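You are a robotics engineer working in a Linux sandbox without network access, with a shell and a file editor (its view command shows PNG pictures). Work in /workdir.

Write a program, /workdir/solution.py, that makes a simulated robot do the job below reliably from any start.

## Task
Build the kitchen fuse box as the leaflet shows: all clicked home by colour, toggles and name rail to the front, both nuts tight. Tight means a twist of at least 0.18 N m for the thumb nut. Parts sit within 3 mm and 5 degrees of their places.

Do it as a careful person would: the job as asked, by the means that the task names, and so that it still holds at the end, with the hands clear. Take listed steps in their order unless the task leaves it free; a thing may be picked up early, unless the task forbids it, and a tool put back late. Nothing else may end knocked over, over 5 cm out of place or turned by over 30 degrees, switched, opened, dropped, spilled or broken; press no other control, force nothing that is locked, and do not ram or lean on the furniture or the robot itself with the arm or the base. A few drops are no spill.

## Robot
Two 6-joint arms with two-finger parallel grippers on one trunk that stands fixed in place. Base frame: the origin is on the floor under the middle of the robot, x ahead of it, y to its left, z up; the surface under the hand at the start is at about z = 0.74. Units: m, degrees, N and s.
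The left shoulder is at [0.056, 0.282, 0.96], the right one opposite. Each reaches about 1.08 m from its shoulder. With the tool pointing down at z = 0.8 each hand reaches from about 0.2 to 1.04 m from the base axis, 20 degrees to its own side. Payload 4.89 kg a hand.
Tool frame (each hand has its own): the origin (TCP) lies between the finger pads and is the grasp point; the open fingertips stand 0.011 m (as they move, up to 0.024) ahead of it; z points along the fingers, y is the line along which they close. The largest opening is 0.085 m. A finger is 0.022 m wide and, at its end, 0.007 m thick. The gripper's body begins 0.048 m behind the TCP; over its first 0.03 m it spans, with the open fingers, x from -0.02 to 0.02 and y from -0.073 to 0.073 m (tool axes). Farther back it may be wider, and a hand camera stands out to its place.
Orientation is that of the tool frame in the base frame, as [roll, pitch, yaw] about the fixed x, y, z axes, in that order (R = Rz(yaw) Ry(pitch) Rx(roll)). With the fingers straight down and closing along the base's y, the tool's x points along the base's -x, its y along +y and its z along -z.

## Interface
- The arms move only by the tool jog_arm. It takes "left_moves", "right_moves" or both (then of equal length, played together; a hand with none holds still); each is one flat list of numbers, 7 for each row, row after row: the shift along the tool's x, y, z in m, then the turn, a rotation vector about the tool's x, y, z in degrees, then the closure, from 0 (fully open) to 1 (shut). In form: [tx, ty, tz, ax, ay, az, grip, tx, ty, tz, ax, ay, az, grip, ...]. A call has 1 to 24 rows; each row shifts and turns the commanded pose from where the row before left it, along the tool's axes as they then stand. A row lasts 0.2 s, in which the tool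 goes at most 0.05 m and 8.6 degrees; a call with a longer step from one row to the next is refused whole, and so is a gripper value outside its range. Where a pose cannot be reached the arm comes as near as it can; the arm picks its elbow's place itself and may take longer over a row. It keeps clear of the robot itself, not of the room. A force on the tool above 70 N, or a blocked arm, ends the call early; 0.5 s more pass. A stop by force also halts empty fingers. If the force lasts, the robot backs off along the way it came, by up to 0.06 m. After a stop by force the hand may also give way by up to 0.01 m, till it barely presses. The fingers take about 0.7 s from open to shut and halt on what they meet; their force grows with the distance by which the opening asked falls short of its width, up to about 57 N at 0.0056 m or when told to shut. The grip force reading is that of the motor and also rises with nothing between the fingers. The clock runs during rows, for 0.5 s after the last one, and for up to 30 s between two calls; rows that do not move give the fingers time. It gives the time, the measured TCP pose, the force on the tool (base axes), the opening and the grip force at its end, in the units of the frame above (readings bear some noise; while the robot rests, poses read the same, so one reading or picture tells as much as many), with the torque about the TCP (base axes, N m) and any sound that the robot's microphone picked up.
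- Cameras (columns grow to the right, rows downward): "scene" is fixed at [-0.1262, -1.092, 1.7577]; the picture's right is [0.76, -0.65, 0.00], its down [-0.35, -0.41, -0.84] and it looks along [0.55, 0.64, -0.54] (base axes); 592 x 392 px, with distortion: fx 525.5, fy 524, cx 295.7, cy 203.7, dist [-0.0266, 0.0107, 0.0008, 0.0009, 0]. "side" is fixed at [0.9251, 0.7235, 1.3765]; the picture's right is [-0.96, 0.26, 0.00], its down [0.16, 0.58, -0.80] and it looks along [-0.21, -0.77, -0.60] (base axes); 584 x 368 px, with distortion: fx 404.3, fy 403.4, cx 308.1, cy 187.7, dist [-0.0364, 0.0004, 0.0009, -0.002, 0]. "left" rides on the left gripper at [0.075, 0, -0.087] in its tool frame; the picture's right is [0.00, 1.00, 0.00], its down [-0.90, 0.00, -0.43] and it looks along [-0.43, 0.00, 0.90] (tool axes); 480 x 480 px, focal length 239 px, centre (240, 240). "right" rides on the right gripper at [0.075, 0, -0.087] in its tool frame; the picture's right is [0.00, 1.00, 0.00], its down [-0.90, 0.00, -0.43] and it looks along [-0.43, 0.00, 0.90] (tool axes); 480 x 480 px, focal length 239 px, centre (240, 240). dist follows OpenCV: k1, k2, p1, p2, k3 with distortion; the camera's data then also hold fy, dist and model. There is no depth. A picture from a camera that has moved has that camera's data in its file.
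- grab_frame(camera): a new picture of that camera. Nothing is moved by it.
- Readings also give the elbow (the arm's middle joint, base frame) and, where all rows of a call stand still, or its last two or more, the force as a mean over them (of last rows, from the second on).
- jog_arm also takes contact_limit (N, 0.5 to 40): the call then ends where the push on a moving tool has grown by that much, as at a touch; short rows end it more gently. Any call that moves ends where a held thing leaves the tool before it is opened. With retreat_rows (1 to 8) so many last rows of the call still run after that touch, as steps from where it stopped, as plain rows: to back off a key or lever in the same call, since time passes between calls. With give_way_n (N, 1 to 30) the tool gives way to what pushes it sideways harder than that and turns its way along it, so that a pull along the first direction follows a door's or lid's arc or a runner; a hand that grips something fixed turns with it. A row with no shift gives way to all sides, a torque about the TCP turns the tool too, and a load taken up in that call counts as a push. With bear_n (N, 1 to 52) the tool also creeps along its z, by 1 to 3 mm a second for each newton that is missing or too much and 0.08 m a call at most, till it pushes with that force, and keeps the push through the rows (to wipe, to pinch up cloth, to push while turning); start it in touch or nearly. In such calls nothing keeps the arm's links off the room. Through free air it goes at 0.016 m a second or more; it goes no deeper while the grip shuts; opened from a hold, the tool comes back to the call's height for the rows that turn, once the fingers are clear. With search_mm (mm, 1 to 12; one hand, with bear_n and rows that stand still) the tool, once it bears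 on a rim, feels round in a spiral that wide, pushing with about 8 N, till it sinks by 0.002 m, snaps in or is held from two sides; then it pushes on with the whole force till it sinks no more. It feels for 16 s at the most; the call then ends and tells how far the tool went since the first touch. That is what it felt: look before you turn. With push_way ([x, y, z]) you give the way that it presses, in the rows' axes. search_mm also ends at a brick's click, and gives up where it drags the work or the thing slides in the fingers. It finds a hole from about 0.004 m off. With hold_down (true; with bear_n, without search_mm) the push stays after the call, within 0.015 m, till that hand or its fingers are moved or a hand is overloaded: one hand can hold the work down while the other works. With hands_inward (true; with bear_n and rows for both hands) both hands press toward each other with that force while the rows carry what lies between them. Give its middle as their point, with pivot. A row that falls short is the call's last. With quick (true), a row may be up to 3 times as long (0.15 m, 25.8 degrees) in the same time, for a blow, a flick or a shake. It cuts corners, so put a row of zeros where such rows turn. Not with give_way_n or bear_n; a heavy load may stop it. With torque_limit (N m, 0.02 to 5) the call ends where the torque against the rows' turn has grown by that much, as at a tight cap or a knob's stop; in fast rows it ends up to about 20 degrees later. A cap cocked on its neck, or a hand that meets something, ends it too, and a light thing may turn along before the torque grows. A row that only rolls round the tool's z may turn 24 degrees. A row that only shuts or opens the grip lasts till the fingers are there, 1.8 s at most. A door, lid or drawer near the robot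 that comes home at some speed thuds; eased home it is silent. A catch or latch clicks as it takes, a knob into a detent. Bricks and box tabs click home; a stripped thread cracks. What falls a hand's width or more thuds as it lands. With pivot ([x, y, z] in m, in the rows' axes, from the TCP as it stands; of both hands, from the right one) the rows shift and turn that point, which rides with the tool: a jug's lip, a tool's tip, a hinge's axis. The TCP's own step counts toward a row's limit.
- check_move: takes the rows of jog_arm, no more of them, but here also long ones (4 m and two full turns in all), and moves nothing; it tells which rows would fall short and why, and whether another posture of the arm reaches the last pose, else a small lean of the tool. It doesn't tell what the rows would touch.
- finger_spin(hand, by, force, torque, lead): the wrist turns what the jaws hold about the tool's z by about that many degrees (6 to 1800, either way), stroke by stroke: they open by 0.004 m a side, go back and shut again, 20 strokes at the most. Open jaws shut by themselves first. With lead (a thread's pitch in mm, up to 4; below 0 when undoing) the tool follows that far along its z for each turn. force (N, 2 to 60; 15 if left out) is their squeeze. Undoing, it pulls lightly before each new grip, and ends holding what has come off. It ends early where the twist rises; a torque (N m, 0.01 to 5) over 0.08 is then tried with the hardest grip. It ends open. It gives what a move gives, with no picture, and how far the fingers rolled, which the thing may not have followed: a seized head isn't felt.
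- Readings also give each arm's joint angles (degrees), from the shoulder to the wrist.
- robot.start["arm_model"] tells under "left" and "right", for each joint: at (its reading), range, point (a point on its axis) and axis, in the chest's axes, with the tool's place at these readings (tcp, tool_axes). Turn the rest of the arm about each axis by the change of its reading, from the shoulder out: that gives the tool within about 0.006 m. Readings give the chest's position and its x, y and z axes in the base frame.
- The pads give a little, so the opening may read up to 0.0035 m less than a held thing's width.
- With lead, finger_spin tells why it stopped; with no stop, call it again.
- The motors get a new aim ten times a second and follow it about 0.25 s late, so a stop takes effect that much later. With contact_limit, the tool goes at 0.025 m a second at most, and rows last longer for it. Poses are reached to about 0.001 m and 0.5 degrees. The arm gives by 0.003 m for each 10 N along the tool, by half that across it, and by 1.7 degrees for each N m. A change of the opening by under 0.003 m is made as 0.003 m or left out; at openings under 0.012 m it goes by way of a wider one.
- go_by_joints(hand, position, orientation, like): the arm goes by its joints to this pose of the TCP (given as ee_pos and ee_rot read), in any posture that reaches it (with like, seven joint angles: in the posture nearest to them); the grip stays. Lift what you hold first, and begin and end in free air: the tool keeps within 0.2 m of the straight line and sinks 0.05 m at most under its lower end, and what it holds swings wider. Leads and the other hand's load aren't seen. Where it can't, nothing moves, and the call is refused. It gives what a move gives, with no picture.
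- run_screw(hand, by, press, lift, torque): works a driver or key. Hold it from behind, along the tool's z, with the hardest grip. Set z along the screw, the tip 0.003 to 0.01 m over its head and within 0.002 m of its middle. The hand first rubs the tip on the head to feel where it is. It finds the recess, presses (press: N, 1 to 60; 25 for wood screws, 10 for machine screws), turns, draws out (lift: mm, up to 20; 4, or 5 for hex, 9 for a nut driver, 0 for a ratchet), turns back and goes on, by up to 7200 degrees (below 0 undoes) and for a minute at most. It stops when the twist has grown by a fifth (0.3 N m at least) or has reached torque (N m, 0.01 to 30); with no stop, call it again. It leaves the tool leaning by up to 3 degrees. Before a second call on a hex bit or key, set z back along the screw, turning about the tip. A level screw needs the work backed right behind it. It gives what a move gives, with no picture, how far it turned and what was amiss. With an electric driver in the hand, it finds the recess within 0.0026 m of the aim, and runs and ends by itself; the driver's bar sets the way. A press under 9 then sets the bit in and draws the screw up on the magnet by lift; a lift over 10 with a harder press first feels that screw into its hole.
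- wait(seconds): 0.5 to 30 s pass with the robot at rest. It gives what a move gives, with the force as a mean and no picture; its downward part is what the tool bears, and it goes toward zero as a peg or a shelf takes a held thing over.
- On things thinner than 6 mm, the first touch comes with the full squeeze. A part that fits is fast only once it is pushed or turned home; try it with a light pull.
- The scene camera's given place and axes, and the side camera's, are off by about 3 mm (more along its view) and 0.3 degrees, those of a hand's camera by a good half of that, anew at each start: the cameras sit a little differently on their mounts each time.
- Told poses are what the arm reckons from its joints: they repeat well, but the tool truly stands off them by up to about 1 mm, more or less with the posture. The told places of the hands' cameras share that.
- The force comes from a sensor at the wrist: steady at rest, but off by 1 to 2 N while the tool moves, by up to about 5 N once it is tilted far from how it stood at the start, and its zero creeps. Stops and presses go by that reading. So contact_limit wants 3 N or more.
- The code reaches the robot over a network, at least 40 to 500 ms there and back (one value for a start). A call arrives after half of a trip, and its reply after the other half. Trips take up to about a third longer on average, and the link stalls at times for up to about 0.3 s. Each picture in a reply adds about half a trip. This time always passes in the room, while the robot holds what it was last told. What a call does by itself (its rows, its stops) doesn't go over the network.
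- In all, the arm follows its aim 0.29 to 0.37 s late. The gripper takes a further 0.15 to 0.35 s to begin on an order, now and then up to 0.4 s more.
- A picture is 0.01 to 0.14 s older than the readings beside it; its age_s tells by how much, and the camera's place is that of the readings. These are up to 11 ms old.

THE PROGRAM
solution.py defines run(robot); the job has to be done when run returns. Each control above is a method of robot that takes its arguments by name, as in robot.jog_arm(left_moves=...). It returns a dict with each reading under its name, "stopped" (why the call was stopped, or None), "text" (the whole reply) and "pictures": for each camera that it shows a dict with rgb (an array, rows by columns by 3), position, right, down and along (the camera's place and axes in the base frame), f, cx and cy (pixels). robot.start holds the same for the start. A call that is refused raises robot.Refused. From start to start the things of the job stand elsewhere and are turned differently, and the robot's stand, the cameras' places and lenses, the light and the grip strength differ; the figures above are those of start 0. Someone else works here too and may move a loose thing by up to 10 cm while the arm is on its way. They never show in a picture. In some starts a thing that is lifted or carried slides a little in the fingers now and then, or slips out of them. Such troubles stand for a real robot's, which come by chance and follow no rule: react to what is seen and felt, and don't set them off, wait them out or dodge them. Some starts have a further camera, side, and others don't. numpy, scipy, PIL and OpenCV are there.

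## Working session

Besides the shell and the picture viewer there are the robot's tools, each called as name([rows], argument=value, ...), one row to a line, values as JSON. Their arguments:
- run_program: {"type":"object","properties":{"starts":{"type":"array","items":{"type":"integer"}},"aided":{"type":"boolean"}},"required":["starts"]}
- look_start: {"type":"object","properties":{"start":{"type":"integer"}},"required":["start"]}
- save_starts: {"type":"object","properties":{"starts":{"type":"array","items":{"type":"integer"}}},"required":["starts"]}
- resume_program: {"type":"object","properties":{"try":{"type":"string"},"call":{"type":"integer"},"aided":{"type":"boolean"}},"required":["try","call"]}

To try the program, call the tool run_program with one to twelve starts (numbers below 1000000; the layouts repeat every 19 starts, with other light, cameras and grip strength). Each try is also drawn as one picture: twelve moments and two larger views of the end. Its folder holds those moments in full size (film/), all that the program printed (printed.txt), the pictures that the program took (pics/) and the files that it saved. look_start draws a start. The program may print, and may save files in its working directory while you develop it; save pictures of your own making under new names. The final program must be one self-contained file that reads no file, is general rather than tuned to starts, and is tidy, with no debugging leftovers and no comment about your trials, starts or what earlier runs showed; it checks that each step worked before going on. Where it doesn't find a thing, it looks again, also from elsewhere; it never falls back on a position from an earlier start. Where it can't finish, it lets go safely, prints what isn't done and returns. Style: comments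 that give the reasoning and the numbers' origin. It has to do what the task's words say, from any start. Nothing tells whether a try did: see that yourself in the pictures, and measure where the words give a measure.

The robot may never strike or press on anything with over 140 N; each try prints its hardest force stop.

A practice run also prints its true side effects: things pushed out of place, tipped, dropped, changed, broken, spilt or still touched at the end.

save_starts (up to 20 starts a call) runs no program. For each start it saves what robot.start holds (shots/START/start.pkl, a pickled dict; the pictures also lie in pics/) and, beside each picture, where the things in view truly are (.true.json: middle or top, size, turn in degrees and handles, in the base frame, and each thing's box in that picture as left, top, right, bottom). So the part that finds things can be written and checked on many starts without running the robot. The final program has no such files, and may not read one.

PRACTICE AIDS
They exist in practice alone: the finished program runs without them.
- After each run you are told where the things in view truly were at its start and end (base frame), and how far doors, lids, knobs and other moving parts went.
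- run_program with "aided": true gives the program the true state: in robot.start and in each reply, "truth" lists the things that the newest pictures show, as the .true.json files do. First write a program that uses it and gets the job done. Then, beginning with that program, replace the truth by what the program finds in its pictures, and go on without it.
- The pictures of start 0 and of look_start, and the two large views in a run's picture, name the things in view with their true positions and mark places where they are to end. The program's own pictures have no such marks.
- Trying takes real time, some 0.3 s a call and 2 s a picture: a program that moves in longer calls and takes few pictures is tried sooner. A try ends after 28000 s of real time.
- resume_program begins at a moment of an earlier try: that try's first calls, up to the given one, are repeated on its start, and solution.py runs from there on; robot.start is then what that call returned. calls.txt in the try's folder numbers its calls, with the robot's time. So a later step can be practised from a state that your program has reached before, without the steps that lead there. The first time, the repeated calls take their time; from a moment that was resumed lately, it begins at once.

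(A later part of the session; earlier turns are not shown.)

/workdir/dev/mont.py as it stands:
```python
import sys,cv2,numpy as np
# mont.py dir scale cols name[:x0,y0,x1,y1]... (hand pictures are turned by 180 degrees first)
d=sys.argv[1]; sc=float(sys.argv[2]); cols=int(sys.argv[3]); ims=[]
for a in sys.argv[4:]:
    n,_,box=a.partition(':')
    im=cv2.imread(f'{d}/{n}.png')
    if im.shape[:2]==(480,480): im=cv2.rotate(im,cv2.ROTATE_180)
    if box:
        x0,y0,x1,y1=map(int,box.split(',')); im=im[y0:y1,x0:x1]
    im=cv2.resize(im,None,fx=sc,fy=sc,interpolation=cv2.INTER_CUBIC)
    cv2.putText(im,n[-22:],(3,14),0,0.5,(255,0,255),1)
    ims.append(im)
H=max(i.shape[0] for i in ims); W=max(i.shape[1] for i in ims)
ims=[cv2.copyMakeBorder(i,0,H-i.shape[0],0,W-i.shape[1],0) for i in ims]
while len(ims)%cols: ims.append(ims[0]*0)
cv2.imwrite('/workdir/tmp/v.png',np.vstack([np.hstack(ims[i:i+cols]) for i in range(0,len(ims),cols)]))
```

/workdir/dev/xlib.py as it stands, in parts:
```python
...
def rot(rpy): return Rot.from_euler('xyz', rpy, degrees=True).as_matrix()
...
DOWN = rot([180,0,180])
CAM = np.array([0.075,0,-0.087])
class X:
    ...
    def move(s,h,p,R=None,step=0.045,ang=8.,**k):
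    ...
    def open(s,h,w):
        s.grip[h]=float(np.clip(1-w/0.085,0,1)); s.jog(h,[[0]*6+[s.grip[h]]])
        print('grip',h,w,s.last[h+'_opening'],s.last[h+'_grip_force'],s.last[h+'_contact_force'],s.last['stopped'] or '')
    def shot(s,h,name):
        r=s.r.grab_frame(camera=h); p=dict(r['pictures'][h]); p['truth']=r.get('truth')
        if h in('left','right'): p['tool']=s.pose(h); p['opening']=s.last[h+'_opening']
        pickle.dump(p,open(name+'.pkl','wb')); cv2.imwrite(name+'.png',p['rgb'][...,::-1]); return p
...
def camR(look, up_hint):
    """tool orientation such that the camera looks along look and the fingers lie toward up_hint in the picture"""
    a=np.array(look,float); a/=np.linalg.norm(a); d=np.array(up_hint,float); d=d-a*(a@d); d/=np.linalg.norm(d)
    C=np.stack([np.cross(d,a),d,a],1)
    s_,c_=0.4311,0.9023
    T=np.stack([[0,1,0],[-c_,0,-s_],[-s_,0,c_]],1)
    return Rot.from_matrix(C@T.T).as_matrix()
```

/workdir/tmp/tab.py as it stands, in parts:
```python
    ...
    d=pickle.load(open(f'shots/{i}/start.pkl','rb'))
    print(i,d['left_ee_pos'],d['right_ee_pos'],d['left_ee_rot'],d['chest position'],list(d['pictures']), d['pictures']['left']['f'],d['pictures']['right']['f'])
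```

View /workdir/tmp/v.png

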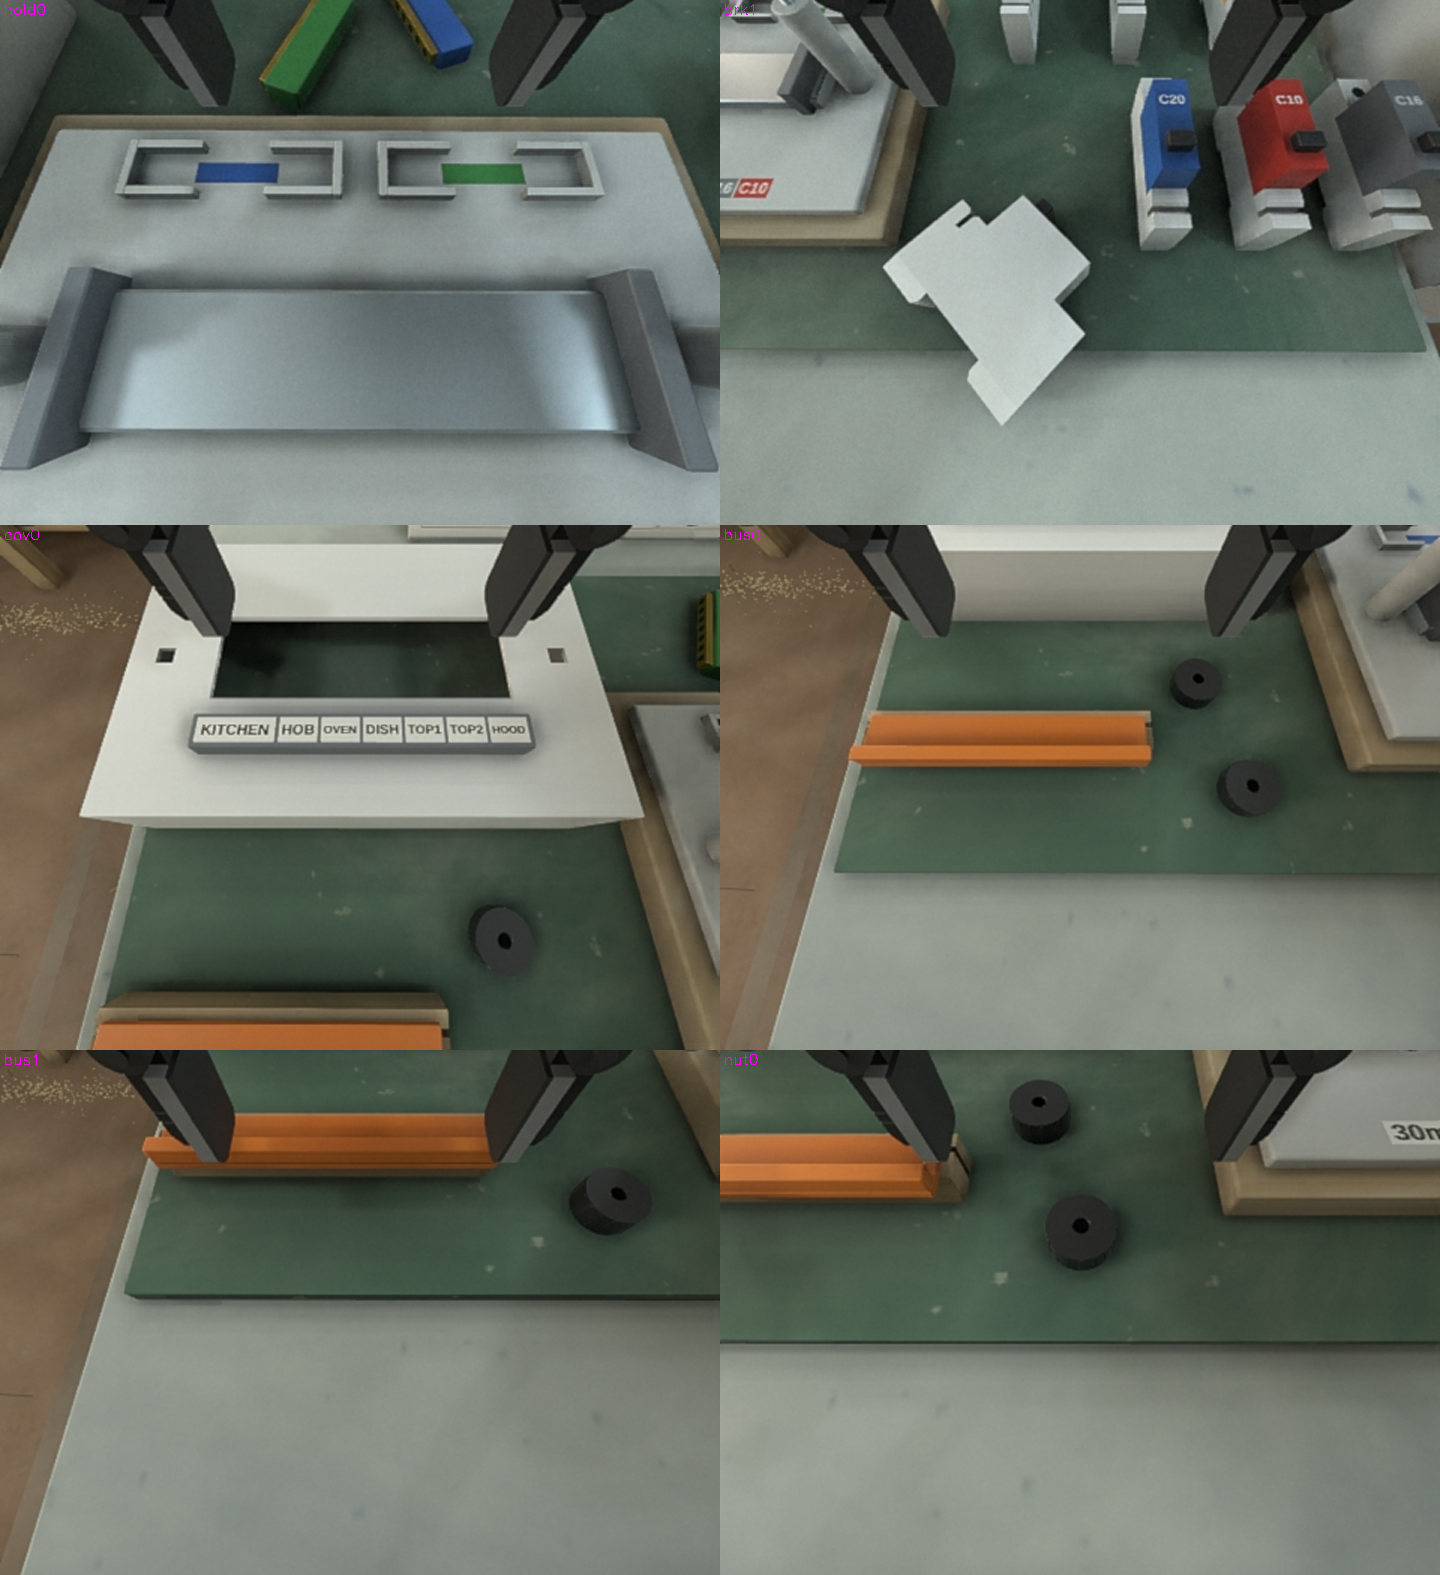

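```bash
cd /workdir/dev; cat > kin0.py <<'E'
def ik(side,p,R):
    """returns joint angles (deg) q1,q2,q3(elbow),q4,q5,q6 or None"""
    m=1. if side=='right' else -1.
    M=np.diag([1,m,1.]); p=M@p; z=M@R[:,2]; xt=M@R[:,0]
    w=p-0.2421*z-np.array([0.06,-0.42,0.96])
    r=np.hypot(w[0],w[1]); q1=np.arctan2(w[1],w[0])-np.arcsin(0.134/r)
    e=np.array([np.cos(q1),np.sin(q1),0]); n=np.array([-np.sin(q1),np.cos(q1),0])
    d=np.cross(z,n); d/=np.linalg.norm(d)
    w1=w-0.1*d; a,b=w1@e,w1[2]; L=np.hypot(a,b)
    c=(L*L-0.425**2-0.392**2)/(2*0.425*0.392)
    if c>1: return None
    q3=np.arccos(c); q2=np.arctan2(a,b)-np.arctan2(0.392*np.sin(q3),0.425+0.392*c)
    q4=q2+q3+np.arctan2(d[2],d@e); q5=np.arccos(z@n)
    q6=np.arctan2(np.cross(-d,xt)@z,-d@xt)
    return np.degrees([q1,q2,q3,q4,q5,q6])
E
cat xlib.py kin0.py > /tmp/t.py; cat >> /tmp/t.py <<'E'
for i in (0,2,12):
    d=pickle.load(open(f'/workdir/shots/{i}/start.pkl','rb'))
    for h in('left','right'): print(ik(h,np.array(d[h+'_ee_pos']),rot(d[h+'_ee_rot'])).round(1),d[h+'_joint angles'])
E
python3 /tmp/t.py; grep -B3 -A3 "row 1" ../runs/003_start0/printed.txt | head -5; ls -l --time-style=full-iso ../runs/003_start0/ | head -30 | awk '{print $7,$9}' | head -8
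cat > e3.py <<'E'
def orbit(x,h,c,name,views,dist):
    for k,(az,el) in enumerate(views):
        # camera looks along azimuth az, el degrees below level; the point sits 15 degrees off the axis away from the fingers
        a=np.radians(az); f=np.array([np.cos(a),np.sin(a),0]); up=np.array([0,0,1.])
        d=f*np.cos(np.radians(el))-up*np.sin(np.radians(el)); e2=np.radians(el-15)
        look=f*np.cos(e2)-up*np.sin(e2); R=camR(look,f*np.sin(e2)+up*np.cos(e2))
        cam=np.array(c)-d*dist; p=cam-R@CAM; q=ik(h,p,R)
        if q is None or q[2]<10 or abs(q[5])>170 or p[2]+R[2,2]*0.02<x.floor: print('skip',name,k,p,q); continue
        x.move(h,p,R); x.shot(h,f'{name}{k}')
        x.move(h,p+[0,0,0.05],R)
def run(robot):
    x=X(robot); b=np.array([0.655,-0.05,0])
    P=lambda u,v,z: b+np.array([v,-u,z])
    x.move('left',[0.45,0.6,1.1],DOWN)
    x.move('right',[0.6,-0.15,1.1],DOWN)
    n=np.array([-0.8,0,0.6]); u=np.array([0.6,0,0.8]); c=np.array([0.985,-0.05,0.885]); R=camR(-n+0.25*u,u)
    for k,(dy,du) in enumerate([(-0.08,0.06),(0.06,0.06)]):
        x.look('right',c+n*0.19+u*du+[0,dy,0],R,f'leaf{k}')
    x.move('right',[0.6,-0.1,1.05],DOWN)
    x.floor=0.87
    orbit(x,'right',P(0,0,0.77),'base',[(0,75),(0,50),(60,70),(100,50),(100,80),(40,50),(-50,70),(-90,60)],0.22)
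    x.floor=0.80
    x.move('right',[0.7,-0.1,1.0],DOWN)
    orbit(x,'right',P(0.04,0.065,0.77),'hold',[(0,70)],0.14)
    orbit(x,'right',P(0.06,0.155,0.76),'bar',[(0,55),(0,80),(60,70),(-40,70)],0.15)
    x.move('right',[0.6,-0.25,1.0],DOWN); x.floor=0.85
    orbit(x,'right',P(0.2,-0.05,0.80),'rcd',[(0,45),(0,80),(-45,60),(-90,45),(-90,80),(-140,60)],0.16)
    x.move('right',[0.6,-0.25,1.05],DOWN)
    orbit(x,'right',P(0.4,0.0,0.85),'cab',[(-30,60),(0,70),(-80,50)],0.35)
    x.move('right',[0.45,-0.5,1.15],DOWN)
    x.move('left',[0.55,0.25,1.05],DOWN); x.floor=0.85
    orbit(x,'left',P(-0.277,0.07,0.81),'cov',[(0,50),(0,80),(-60,60),(-90,45),(60,60)],0.22)
    x.move('left',[0.55,0.25,1.05],DOWN); x.floor=0.80
    orbit(x,'left',P(-0.27,-0.079,0.77),'bus',[(0,35),(0,75),(60,50),(90,35),(90,75),(-60,50)],0.14)
E
cat xlib.py kin0.py e3.py > ../solution.py
```

```text
[  1.8   8.3 102.  110.3  90.    1.8] [1.8, 8.3, 0.0, 102.0, 110.3, 90.0, 1.8]
[  6.3  19.7  81.9 101.6  89.9   6.4] [6.3, 19.7, 0.0, 81.9, 101.6, 89.9, 6.4]
[ 14.    5.1  94.9 100.1  89.9  14. ] [14.0, 5.1, 0.0, 94.8, 100.0, 89.9, 14.0]
[-9.5 16.3 82.2 98.5 90.1 -9.5] [-9.5, 16.3, 0.0, 82.2, 98.5, 90.1, -9.6]
[-10.    5.2  95.1 100.3  90.  -10.1] [-10.0, 5.2, 0.0, 95.0, 100.2, 90.0, -10.1]
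[-47.8 -17.5 120.2 102.8  90.1 -47.8] [-47.8, -17.5, 0.0, 120.2, 102.9, 90.1, -47.8]
move right [ 1.1238 -0.076   1.0186] err mm [-203.4665  -12.       37.5664] deg [ 0.21 12.69 -0.13] F [0.3, 0.3, -1.2] open 0.0851 t 6.6 
SHORT .6, 67.2, 0.0, 2.1, 84.0, 93.3, 13.4]
right_elbow: [0.4391, -0.3209, 1.1252]
right hand out of reach, approached as far as the arm can: row 1 (row 1: joint 3 at its end (1 is at the shoulder); short by 0.037 m and 2.0 degrees)
right joints allow a turn about the tool's z of: [160.0, -180.0]
 
16:28:14.761066996 bars0.pkl
16:28:14.768960128 bars0.png
16:28:29.187790726 brk0.pkl
16:28:29.192960655 brk0.png
16:28:35.162730300 brk1.pkl
16:28:35.168960874 brk1.png
16:29:07.736210639 bus0.pkl
```

run_program(starts=[2])

```text
start 2: the program ran to its end; ended at 161 s after 106 calls; force stops 0; side effects: none; picture: runs/004_start2/film.png
truly, at the start (base frame, m): fuse box cover middle [0.745, 0.227, 0.787], turned -90.0 degrees; earth leakage switch middle [0.605, -0.25, 0.787], turned -90.0 degrees; hob breaker middle [0.735, -0.38, 0.787], turned -90.0 degrees; appliance breaker middle [0.605, -0.32, 0.787], turned -90.0 degrees; appliance breaker middle [0.735, -0.24, 0.787], turned -90.0 degrees; socket breaker middle [0.605, -0.425, 0.787], turned -90.0 degrees; socket breaker middle [0.735, -0.31, 0.787], turned -90.0 degrees; light breaker middle [0.605, -0.372, 0.787], turned -90.0 degrees; neutral bar middle [0.81, -0.11, 0.762], turned -96.0 degrees; earth bar middle [0.798, 0.071, 0.758], turned -13.0 degrees; comb busbar middle [0.576, 0.265, 0.774], turned -90.0 degrees; thumb nut middle [0.555, 0.14, 0.758], turned -90.0 degrees; thumb nut middle [0.615, 0.14, 0.758], turned -90.0 degrees; fuse box base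 middle [0.655, -0.05, 0.8], turned -90.0 degrees; wiring board middle [0.685, -0.05, 0.756], turned -90.0 degrees
truly, at the end (base frame, m): fuse box cover middle [0.745, 0.227, 0.787], turned -90.0 degrees; earth leakage switch middle [0.605, -0.25, 0.787], turned -90.0 degrees; hob breaker middle [0.735, -0.38, 0.787], turned -90.0 degrees; appliance breaker middle [0.605, -0.32, 0.787], turned -90.0 degrees; appliance breaker middle [0.735, -0.24, 0.787], turned -90.0 degrees; socket breaker middle [0.605, -0.425, 0.787], turned -90.0 degrees; socket breaker middle [0.735, -0.31, 0.787], turned -90.0 degrees; light breaker middle [0.605, -0.372, 0.787], turned -90.0 degrees; neutral bar middle [0.81, -0.11, 0.762], turned -96.0 degrees; earth bar middle [0.798, 0.071, 0.758], turned -13.0 degrees; comb busbar middle [0.576, 0.265, 0.774], turned -90.0 degrees; thumb nut middle [0.555, 0.14, 0.758], turned -90.0 degrees; thumb nut middle [0.615, 0.14, 0.758], turned -90.0 degrees; fuse box base middle [0.655, -0.05, 0.8], turned -90.0 degrees; wiring board middle [0.685, -0.05, 0.756], turned -90.0 degrees
, -0.1, -0.2] open 0.0853 t 117.3 
move left [0.7199 0.2359 0.9435] err mm [0.049  0.0817 0.014 ] deg [ 0.1  -0.05  0.03] F [-0.3, -0.8, 0.3] open 0.0853 t 119.8 
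move left [0.7199 0.2359 0.9935] err mm [-0.151  -0.0183 -0.886 ] deg [ 0.19 -0.    0.13] F [-0.7, -0.7, 0.0] open 0.0853 t 121.5 
move left [0.725  0.2715 0.9363] err mm [-0.4     0.6041 -0.1722] deg [-0.24 -0.25  0.07] F [-0.3, -1.3, 1.4] open 0.0853 t 123.5 
move left [0.725  0.2715 0.9863] err mm [-0.1     0.5041 -0.6722] deg [-0.14 -0.25  0.17] F [-0.7, -1.0, 0.5] open 0.0853 t 125.2 
move left [0.7199 0.2181 0.9435] err mm [ 0.149   0.3183 -0.586 ] deg [ 0.07 -0.15 -0.03] F [0.6, -0.1, -1.1] open 0.0853 t 130.0 
move left [0.7199 0.2181 0.9935] err mm [-0.051   0.3183 -0.786 ] deg [-0.01  0.11 -0.07] F [0.1, -0.4, -1.7] open 0.0853 t 131.7 
move left [0.55 0.25 1.05] err mm [-0.2  0.4 -0.2] deg [-0.1  0.1  0. ] F [0.6, 0.0, -0.2] open 0.0853 t 134.3 
move left [0.5758 0.22   0.8407] err mm [-0.6854  0.7     0.459 ] deg [-0.07  0.26  0.13] F [-1.0, -1.0, -1.9] open 0.0853 t 136.4 
move left [0.5758 0.22   0.8907] err mm [-0.2854  0.6    -0.341 ] deg [-0.07  0.06  0.13] F [-1.4, -1.2, -2.4] open 0.0853 t 138.2 
move left [0.6213 0.22   0.8243] err mm [-0.0071  0.2    -0.2289] deg [ 0.    0.26 -0.2 ] F [0.4, -0.3, -0.1] open 0.0853 t 140.1 
move left [0.6213 0.22   0.8743] err mm [-1.2071  0.6    -0.3289] deg [ 0.    0.16 -0.2 ] F [0.0, -0.2, -0.2] open 0.0853 t 141.8 
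move left [0.5851 0.2357 0.8384] err mm [-0.7509  0.1233 -0.0863] deg [ 0.08 -0.14 -0.25] F [0.1, 0.0, -1.7] open 0.0853 t 144.7 
move left [0.5851 0.2357 0.8884] err mm [-0.8509  0.5233 -0.4863] deg [ 0.08 -0.14 -0.25] F [0.0, -0.3, -2.1] open 0.0853 t 146.5 
move left [0.576  0.2198 0.8407] err mm [-0.8     0.0146  0.459 ] deg [ 0.24 -0.14 -0.34] F [1.3, -0.2, -2.1] open 0.0853 t 148.4 
move left [0.576  0.2198 0.8907] err mm [-0.8     0.3146 -0.541 ] deg [ 0.04 -0.07 -0.37] F [0.9, -0.3, -2.4] open 0.0853 t 150.3 
move left [0.576  0.2653 0.8243] err mm [-0.9     0.3929 -0.4289] deg [0.14 0.1  0.01] F [0.2, -0.5, -0.1] open 0.0853 t 152.2 
move left [0.576  0.2653 0.8743] err mm [-0.7     0.2929 -0.2289] deg [ 0.04 -0.    0.  ] F [0.4, 0.0, -0.1] open 0.0853 t 153.9 
move left [0.5851 0.2043 0.8384] err mm [-0.8509  0.3767 -0.3863] deg [ 0.1  -0.04 -0.25] F [-1.1, -0.4, 0.4] open 0.0853 t 158.7 
move left [0.5851 0.2043 0.8884] err mm [-0.9509  0.5767 -0.1863] deg [-0.03 -0.02 -0.2 ] F [-1.0, -1.1, -0.3] open 0.0853 t 160.4
```

```bash
cd /workdir; ls runs/004_start2/*.pkl | xargs -n1 basename | tr '\n' ' '; grep -c SHORT runs/004_start2/printed.txt; python3 dev/mont.py runs/004_start2 2.5 1 leaf0:0,130,480,400 leaf1:0,130,480,400
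```

```text
bar0.pkl bar1.pkl bar2.pkl bar3.pkl base0.pkl base1.pkl base2.pkl base3.pkl base4.pkl base5.pkl base6.pkl base7.pkl bus0.pkl bus1.pkl bus2.pkl bus3.pkl bus4.pkl bus5.pkl cab0.pkl cab1.pkl cab2.pkl cov0.pkl cov1.pkl cov2.pkl cov3.pkl cov4.pkl hold0.pkl leaf0.pkl leaf1.pkl rcd0.pkl rcd2.pkl rcd3.pkl rcd5.pkl 0
```

View /workdir/tmp/v.png

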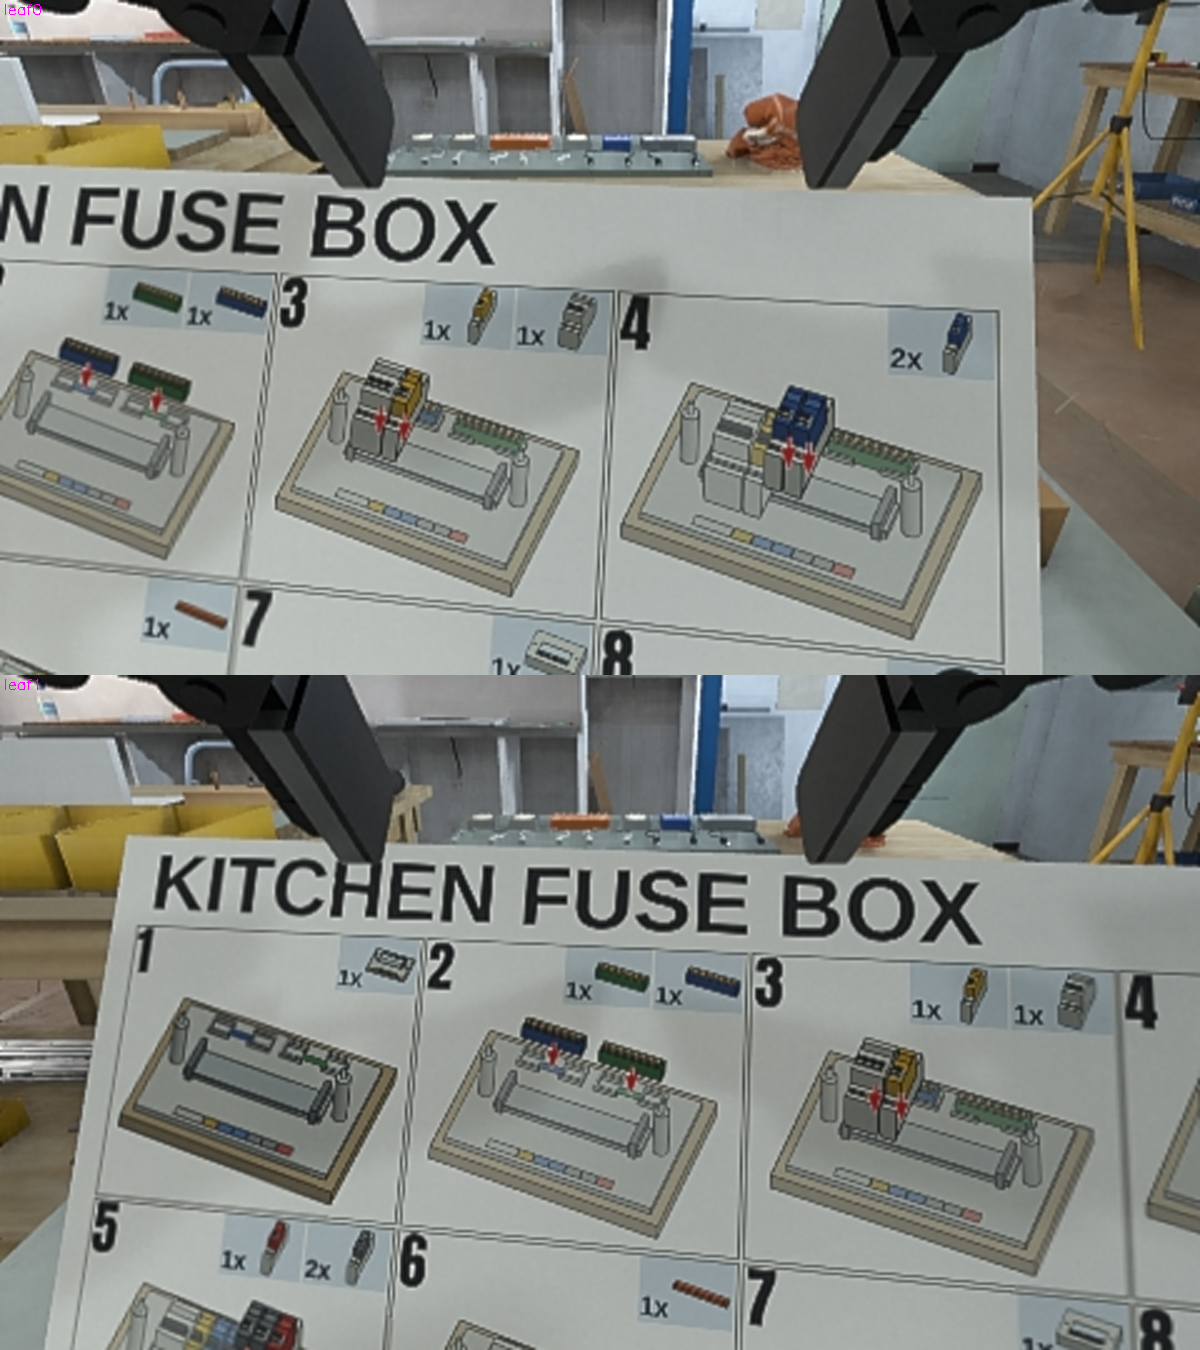

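```bash
cd /workdir; ls -ltr --time-style=full-iso runs/004_start2/*.pkl runs/004_start2/solution.py runs/004_start2/film.png solution.py | awk '{print substr($7,1,8),$9}' | sed 's/runs.004_start2.//' | tr '\n' ' '; python3 dev/mont.py runs/004_start2 2 3 rcd0:100,150,380,420 rcd3:100,150,380,420 rcd5:100,150,380,420 bar0:100,170,380,400 bar2:100,170,380,400 bus3:100,170,380,400
```

```text
00:00:00 film.png 16:31:42 solution.py 16:32:49 solution.py 16:33:22 leaf0.pkl 16:33:31 leaf1.pkl 16:33:50 base0.pkl 16:34:03 base1.pkl 16:34:22 base2.pkl 16:34:41 base3.pkl 16:34:53 base4.pkl 16:35:11 base5.pkl 16:35:29 base6.pkl 16:35:45 base7.pkl 16:36:12 hold0.pkl 16:36:24 bar0.pkl 16:36:39 bar1.pkl 16:36:54 bar2.pkl 16:37:15 bar3.pkl 16:37:37 rcd0.pkl 16:37:51 rcd2.pkl 16:38:05 rcd3.pkl 16:38:18 rcd5.pkl 16:38:42 cab0.pkl 16:38:52 cab1.pkl 16:39:06 cab2.pkl 16:39:34 cov0.pkl 16:39:46 cov1.pkl 16:39:59 cov2.pkl 16:40:10 cov3.pkl 16:40:31 cov4.pkl 16:40:50 bus0.pkl 16:41:02 bus1.pkl 16:41:16 bus2.pkl 16:41:29 bus3.pkl 16:41:42 bus4.pkl 16:42:00 bus5.pkl 
```

View /workdir/tmp/v.png

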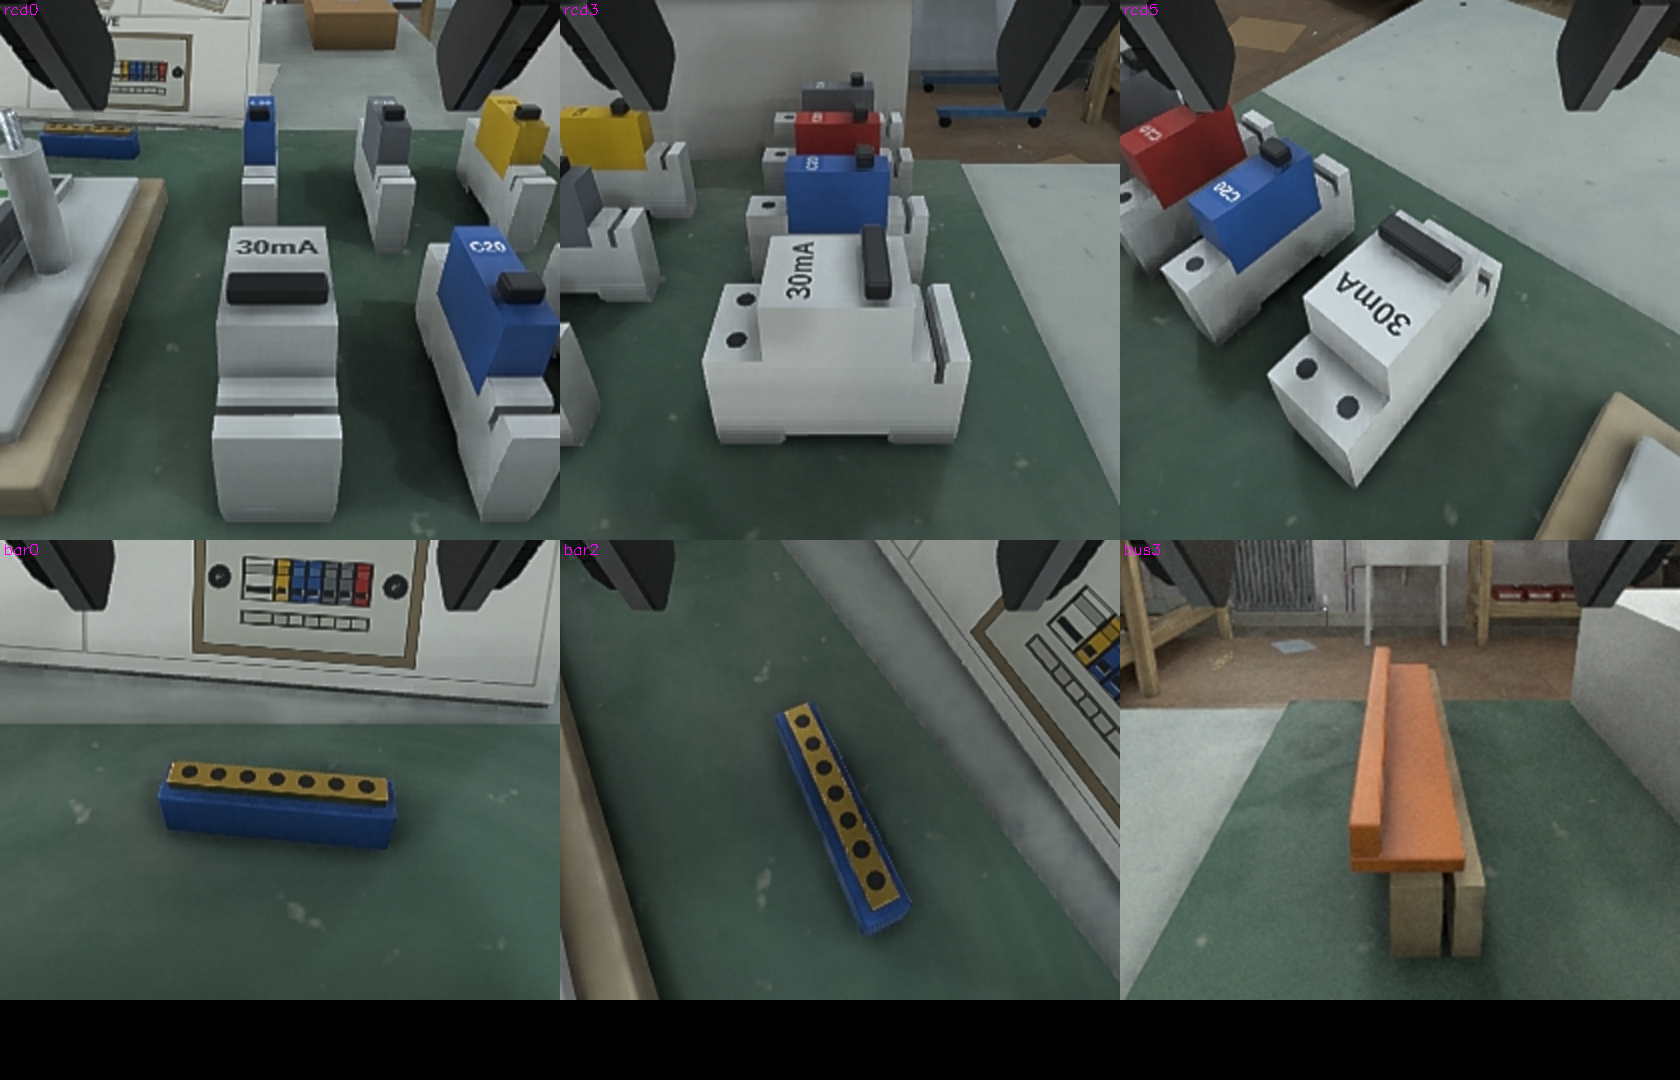

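```bash
cd /workdir/dev; cat > rect.py <<'E'
import pickle,cv2,numpy as np
def load(f): return pickle.load(open(f,'rb'))
def proj(p,P):
    d=P-p['position']; z=d@p['along']; return np.stack([d@p['right']/z*p['f']+p['cx'],d@p['down']/z*p['f']+p['cy']],-1)
def rect(p,O,U,V,ur,vr,s=6,grid=10,label=''):
    """O origin (m), U right, V up, ranges in mm"""
    u=np.arange(ur[0],ur[1],1/s); v=np.arange(vr[1],vr[0],-1/s)
    P=np.array(O)+u[None,:,None]*np.array(U)/1000+v[:,None,None]*np.array(V)/1000
    q=proj(p,P).astype(np.float32)-0.5
    im=cv2.remap(np.ascontiguousarray(p['rgb'][...,::-1]),q[...,0],q[...,1],cv2.INTER_CUBIC)
    im=(255*(im/255.)**0.8).astype(np.uint8)
    for a in range(-1000,1000,grid):
        for b in range(-1000,1000,grid):
            if ur[0]<=a<ur[1] and vr[0]<b<=vr[1]: cv2.drawMarker(im,(int((a-ur[0])*s),int((vr[1]-b)*s)),(255,0,255),0,5)
        if ur[0]<=a<ur[1]: cv2.putText(im,str(a),(int((a-ur[0])*s)-8,im.shape[0]-3),0,0.35,(0,255,255))
        if vr[0]<a<=vr[1]: cv2.putText(im,str(a),(1,int((vr[1]-a)*s)+4),0,0.35,(0,255,255))
    cv2.putText(im,label,(30,14),0,0.5,(0,0,255))
    return im
def sheet(ims,cols,f='/workdir/tmp/v.png'):
    rows=[]
    for i in range(0,len(ims),cols):
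        r=ims[i:i+cols]; H=max(a.shape[0] for a in r); rows.append(np.hstack([cv2.copyMakeBorder(a,0,H-a.shape[0]+2,0,2,0) for a in r]))
    W=max(r.shape[1] for r in rows); cv2.imwrite(f,np.vstack([cv2.copyMakeBorder(r,0,0,0,W-r.shape[1],0) for r in rows]))
E
cat > /tmp/m.py <<'E'
from rect import *
D='/workdir/runs/004_start2/'
B=np.array([0.655,-0.05,0.751]); X=np.array([0,-1,0]); Y=np.array([1,0,0]); Z=np.array([0,0,1])
P=lambda x,y,z:B+(X*x+Y*y+Z*z)/1000
sheet([rect(load(D+'rcd3.pkl'),P(200-17.5,-50,0),Y,Z,(-50,50),(-8,80),label='rcd side'),
rect(load(D+'rcd0.pkl'),P(200,-50-41,0),X,Z,(-30,30),(-8,80),label='rcd front'),
rect(load(D+'bus3.pkl'),P(-315+71,-79,0),Y,Z,(-30,30),(-8,50),s=9,label='bus end'),
rect(load(D+'base3.pkl'),P(0,0,0),Y,Z,(-100,100),(-10,110),s=4,label='base mid'),
rect(load(D+'base1.pkl'),P(0,0,0),X,Z,(-130,20),(-10,110),s=4,label='base front'),
],3)
E
PYTHONPATH=. python3 /tmp/m.py
```

```text
Traceback (most recent call last):
  File "/tmp/m.py", line 1, in <module>
    from rect import *
  File "/workdir/dev/rect.py", line 1, in <module>
    import pickle,cv2,numpy as np
ModuleNotFoundError: No module named 'cv2'
```

View /workdir/tmp/v.png

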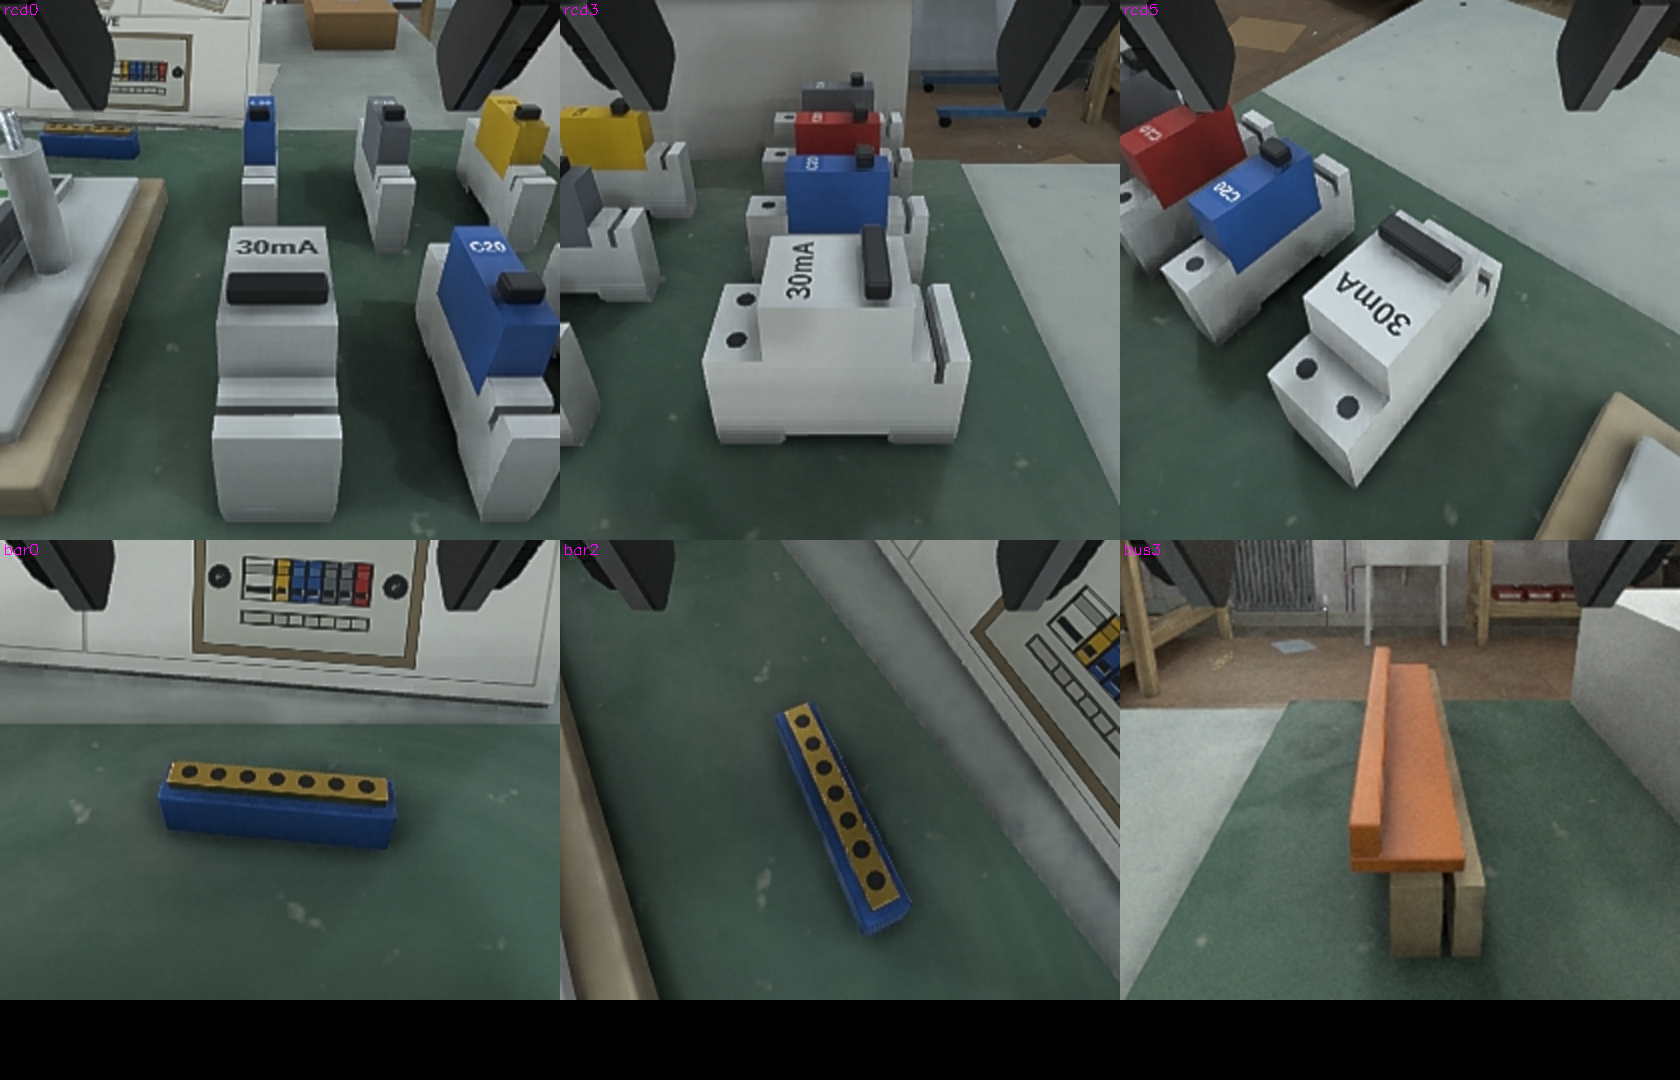

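```bash
cd /workdir/dev; rm -f ../tmp/v.png; cp /tmp/m.py m.py; python3 m.py; python3 -c "import numba" ; which gcc cc
```

```text
Traceback (most recent call last):
  File "<string>", line 1, in <module>
    import numba
ModuleNotFoundError: No module named 'numba'
which: no gcc in (/usr/local/sbin:/usr/local/bin:/usr/sbin:/usr/bin:/sbin:/bin)
which: no cc in (/usr/local/sbin:/usr/local/bin:/usr/sbin:/usr/bin:/sbin:/bin)
```

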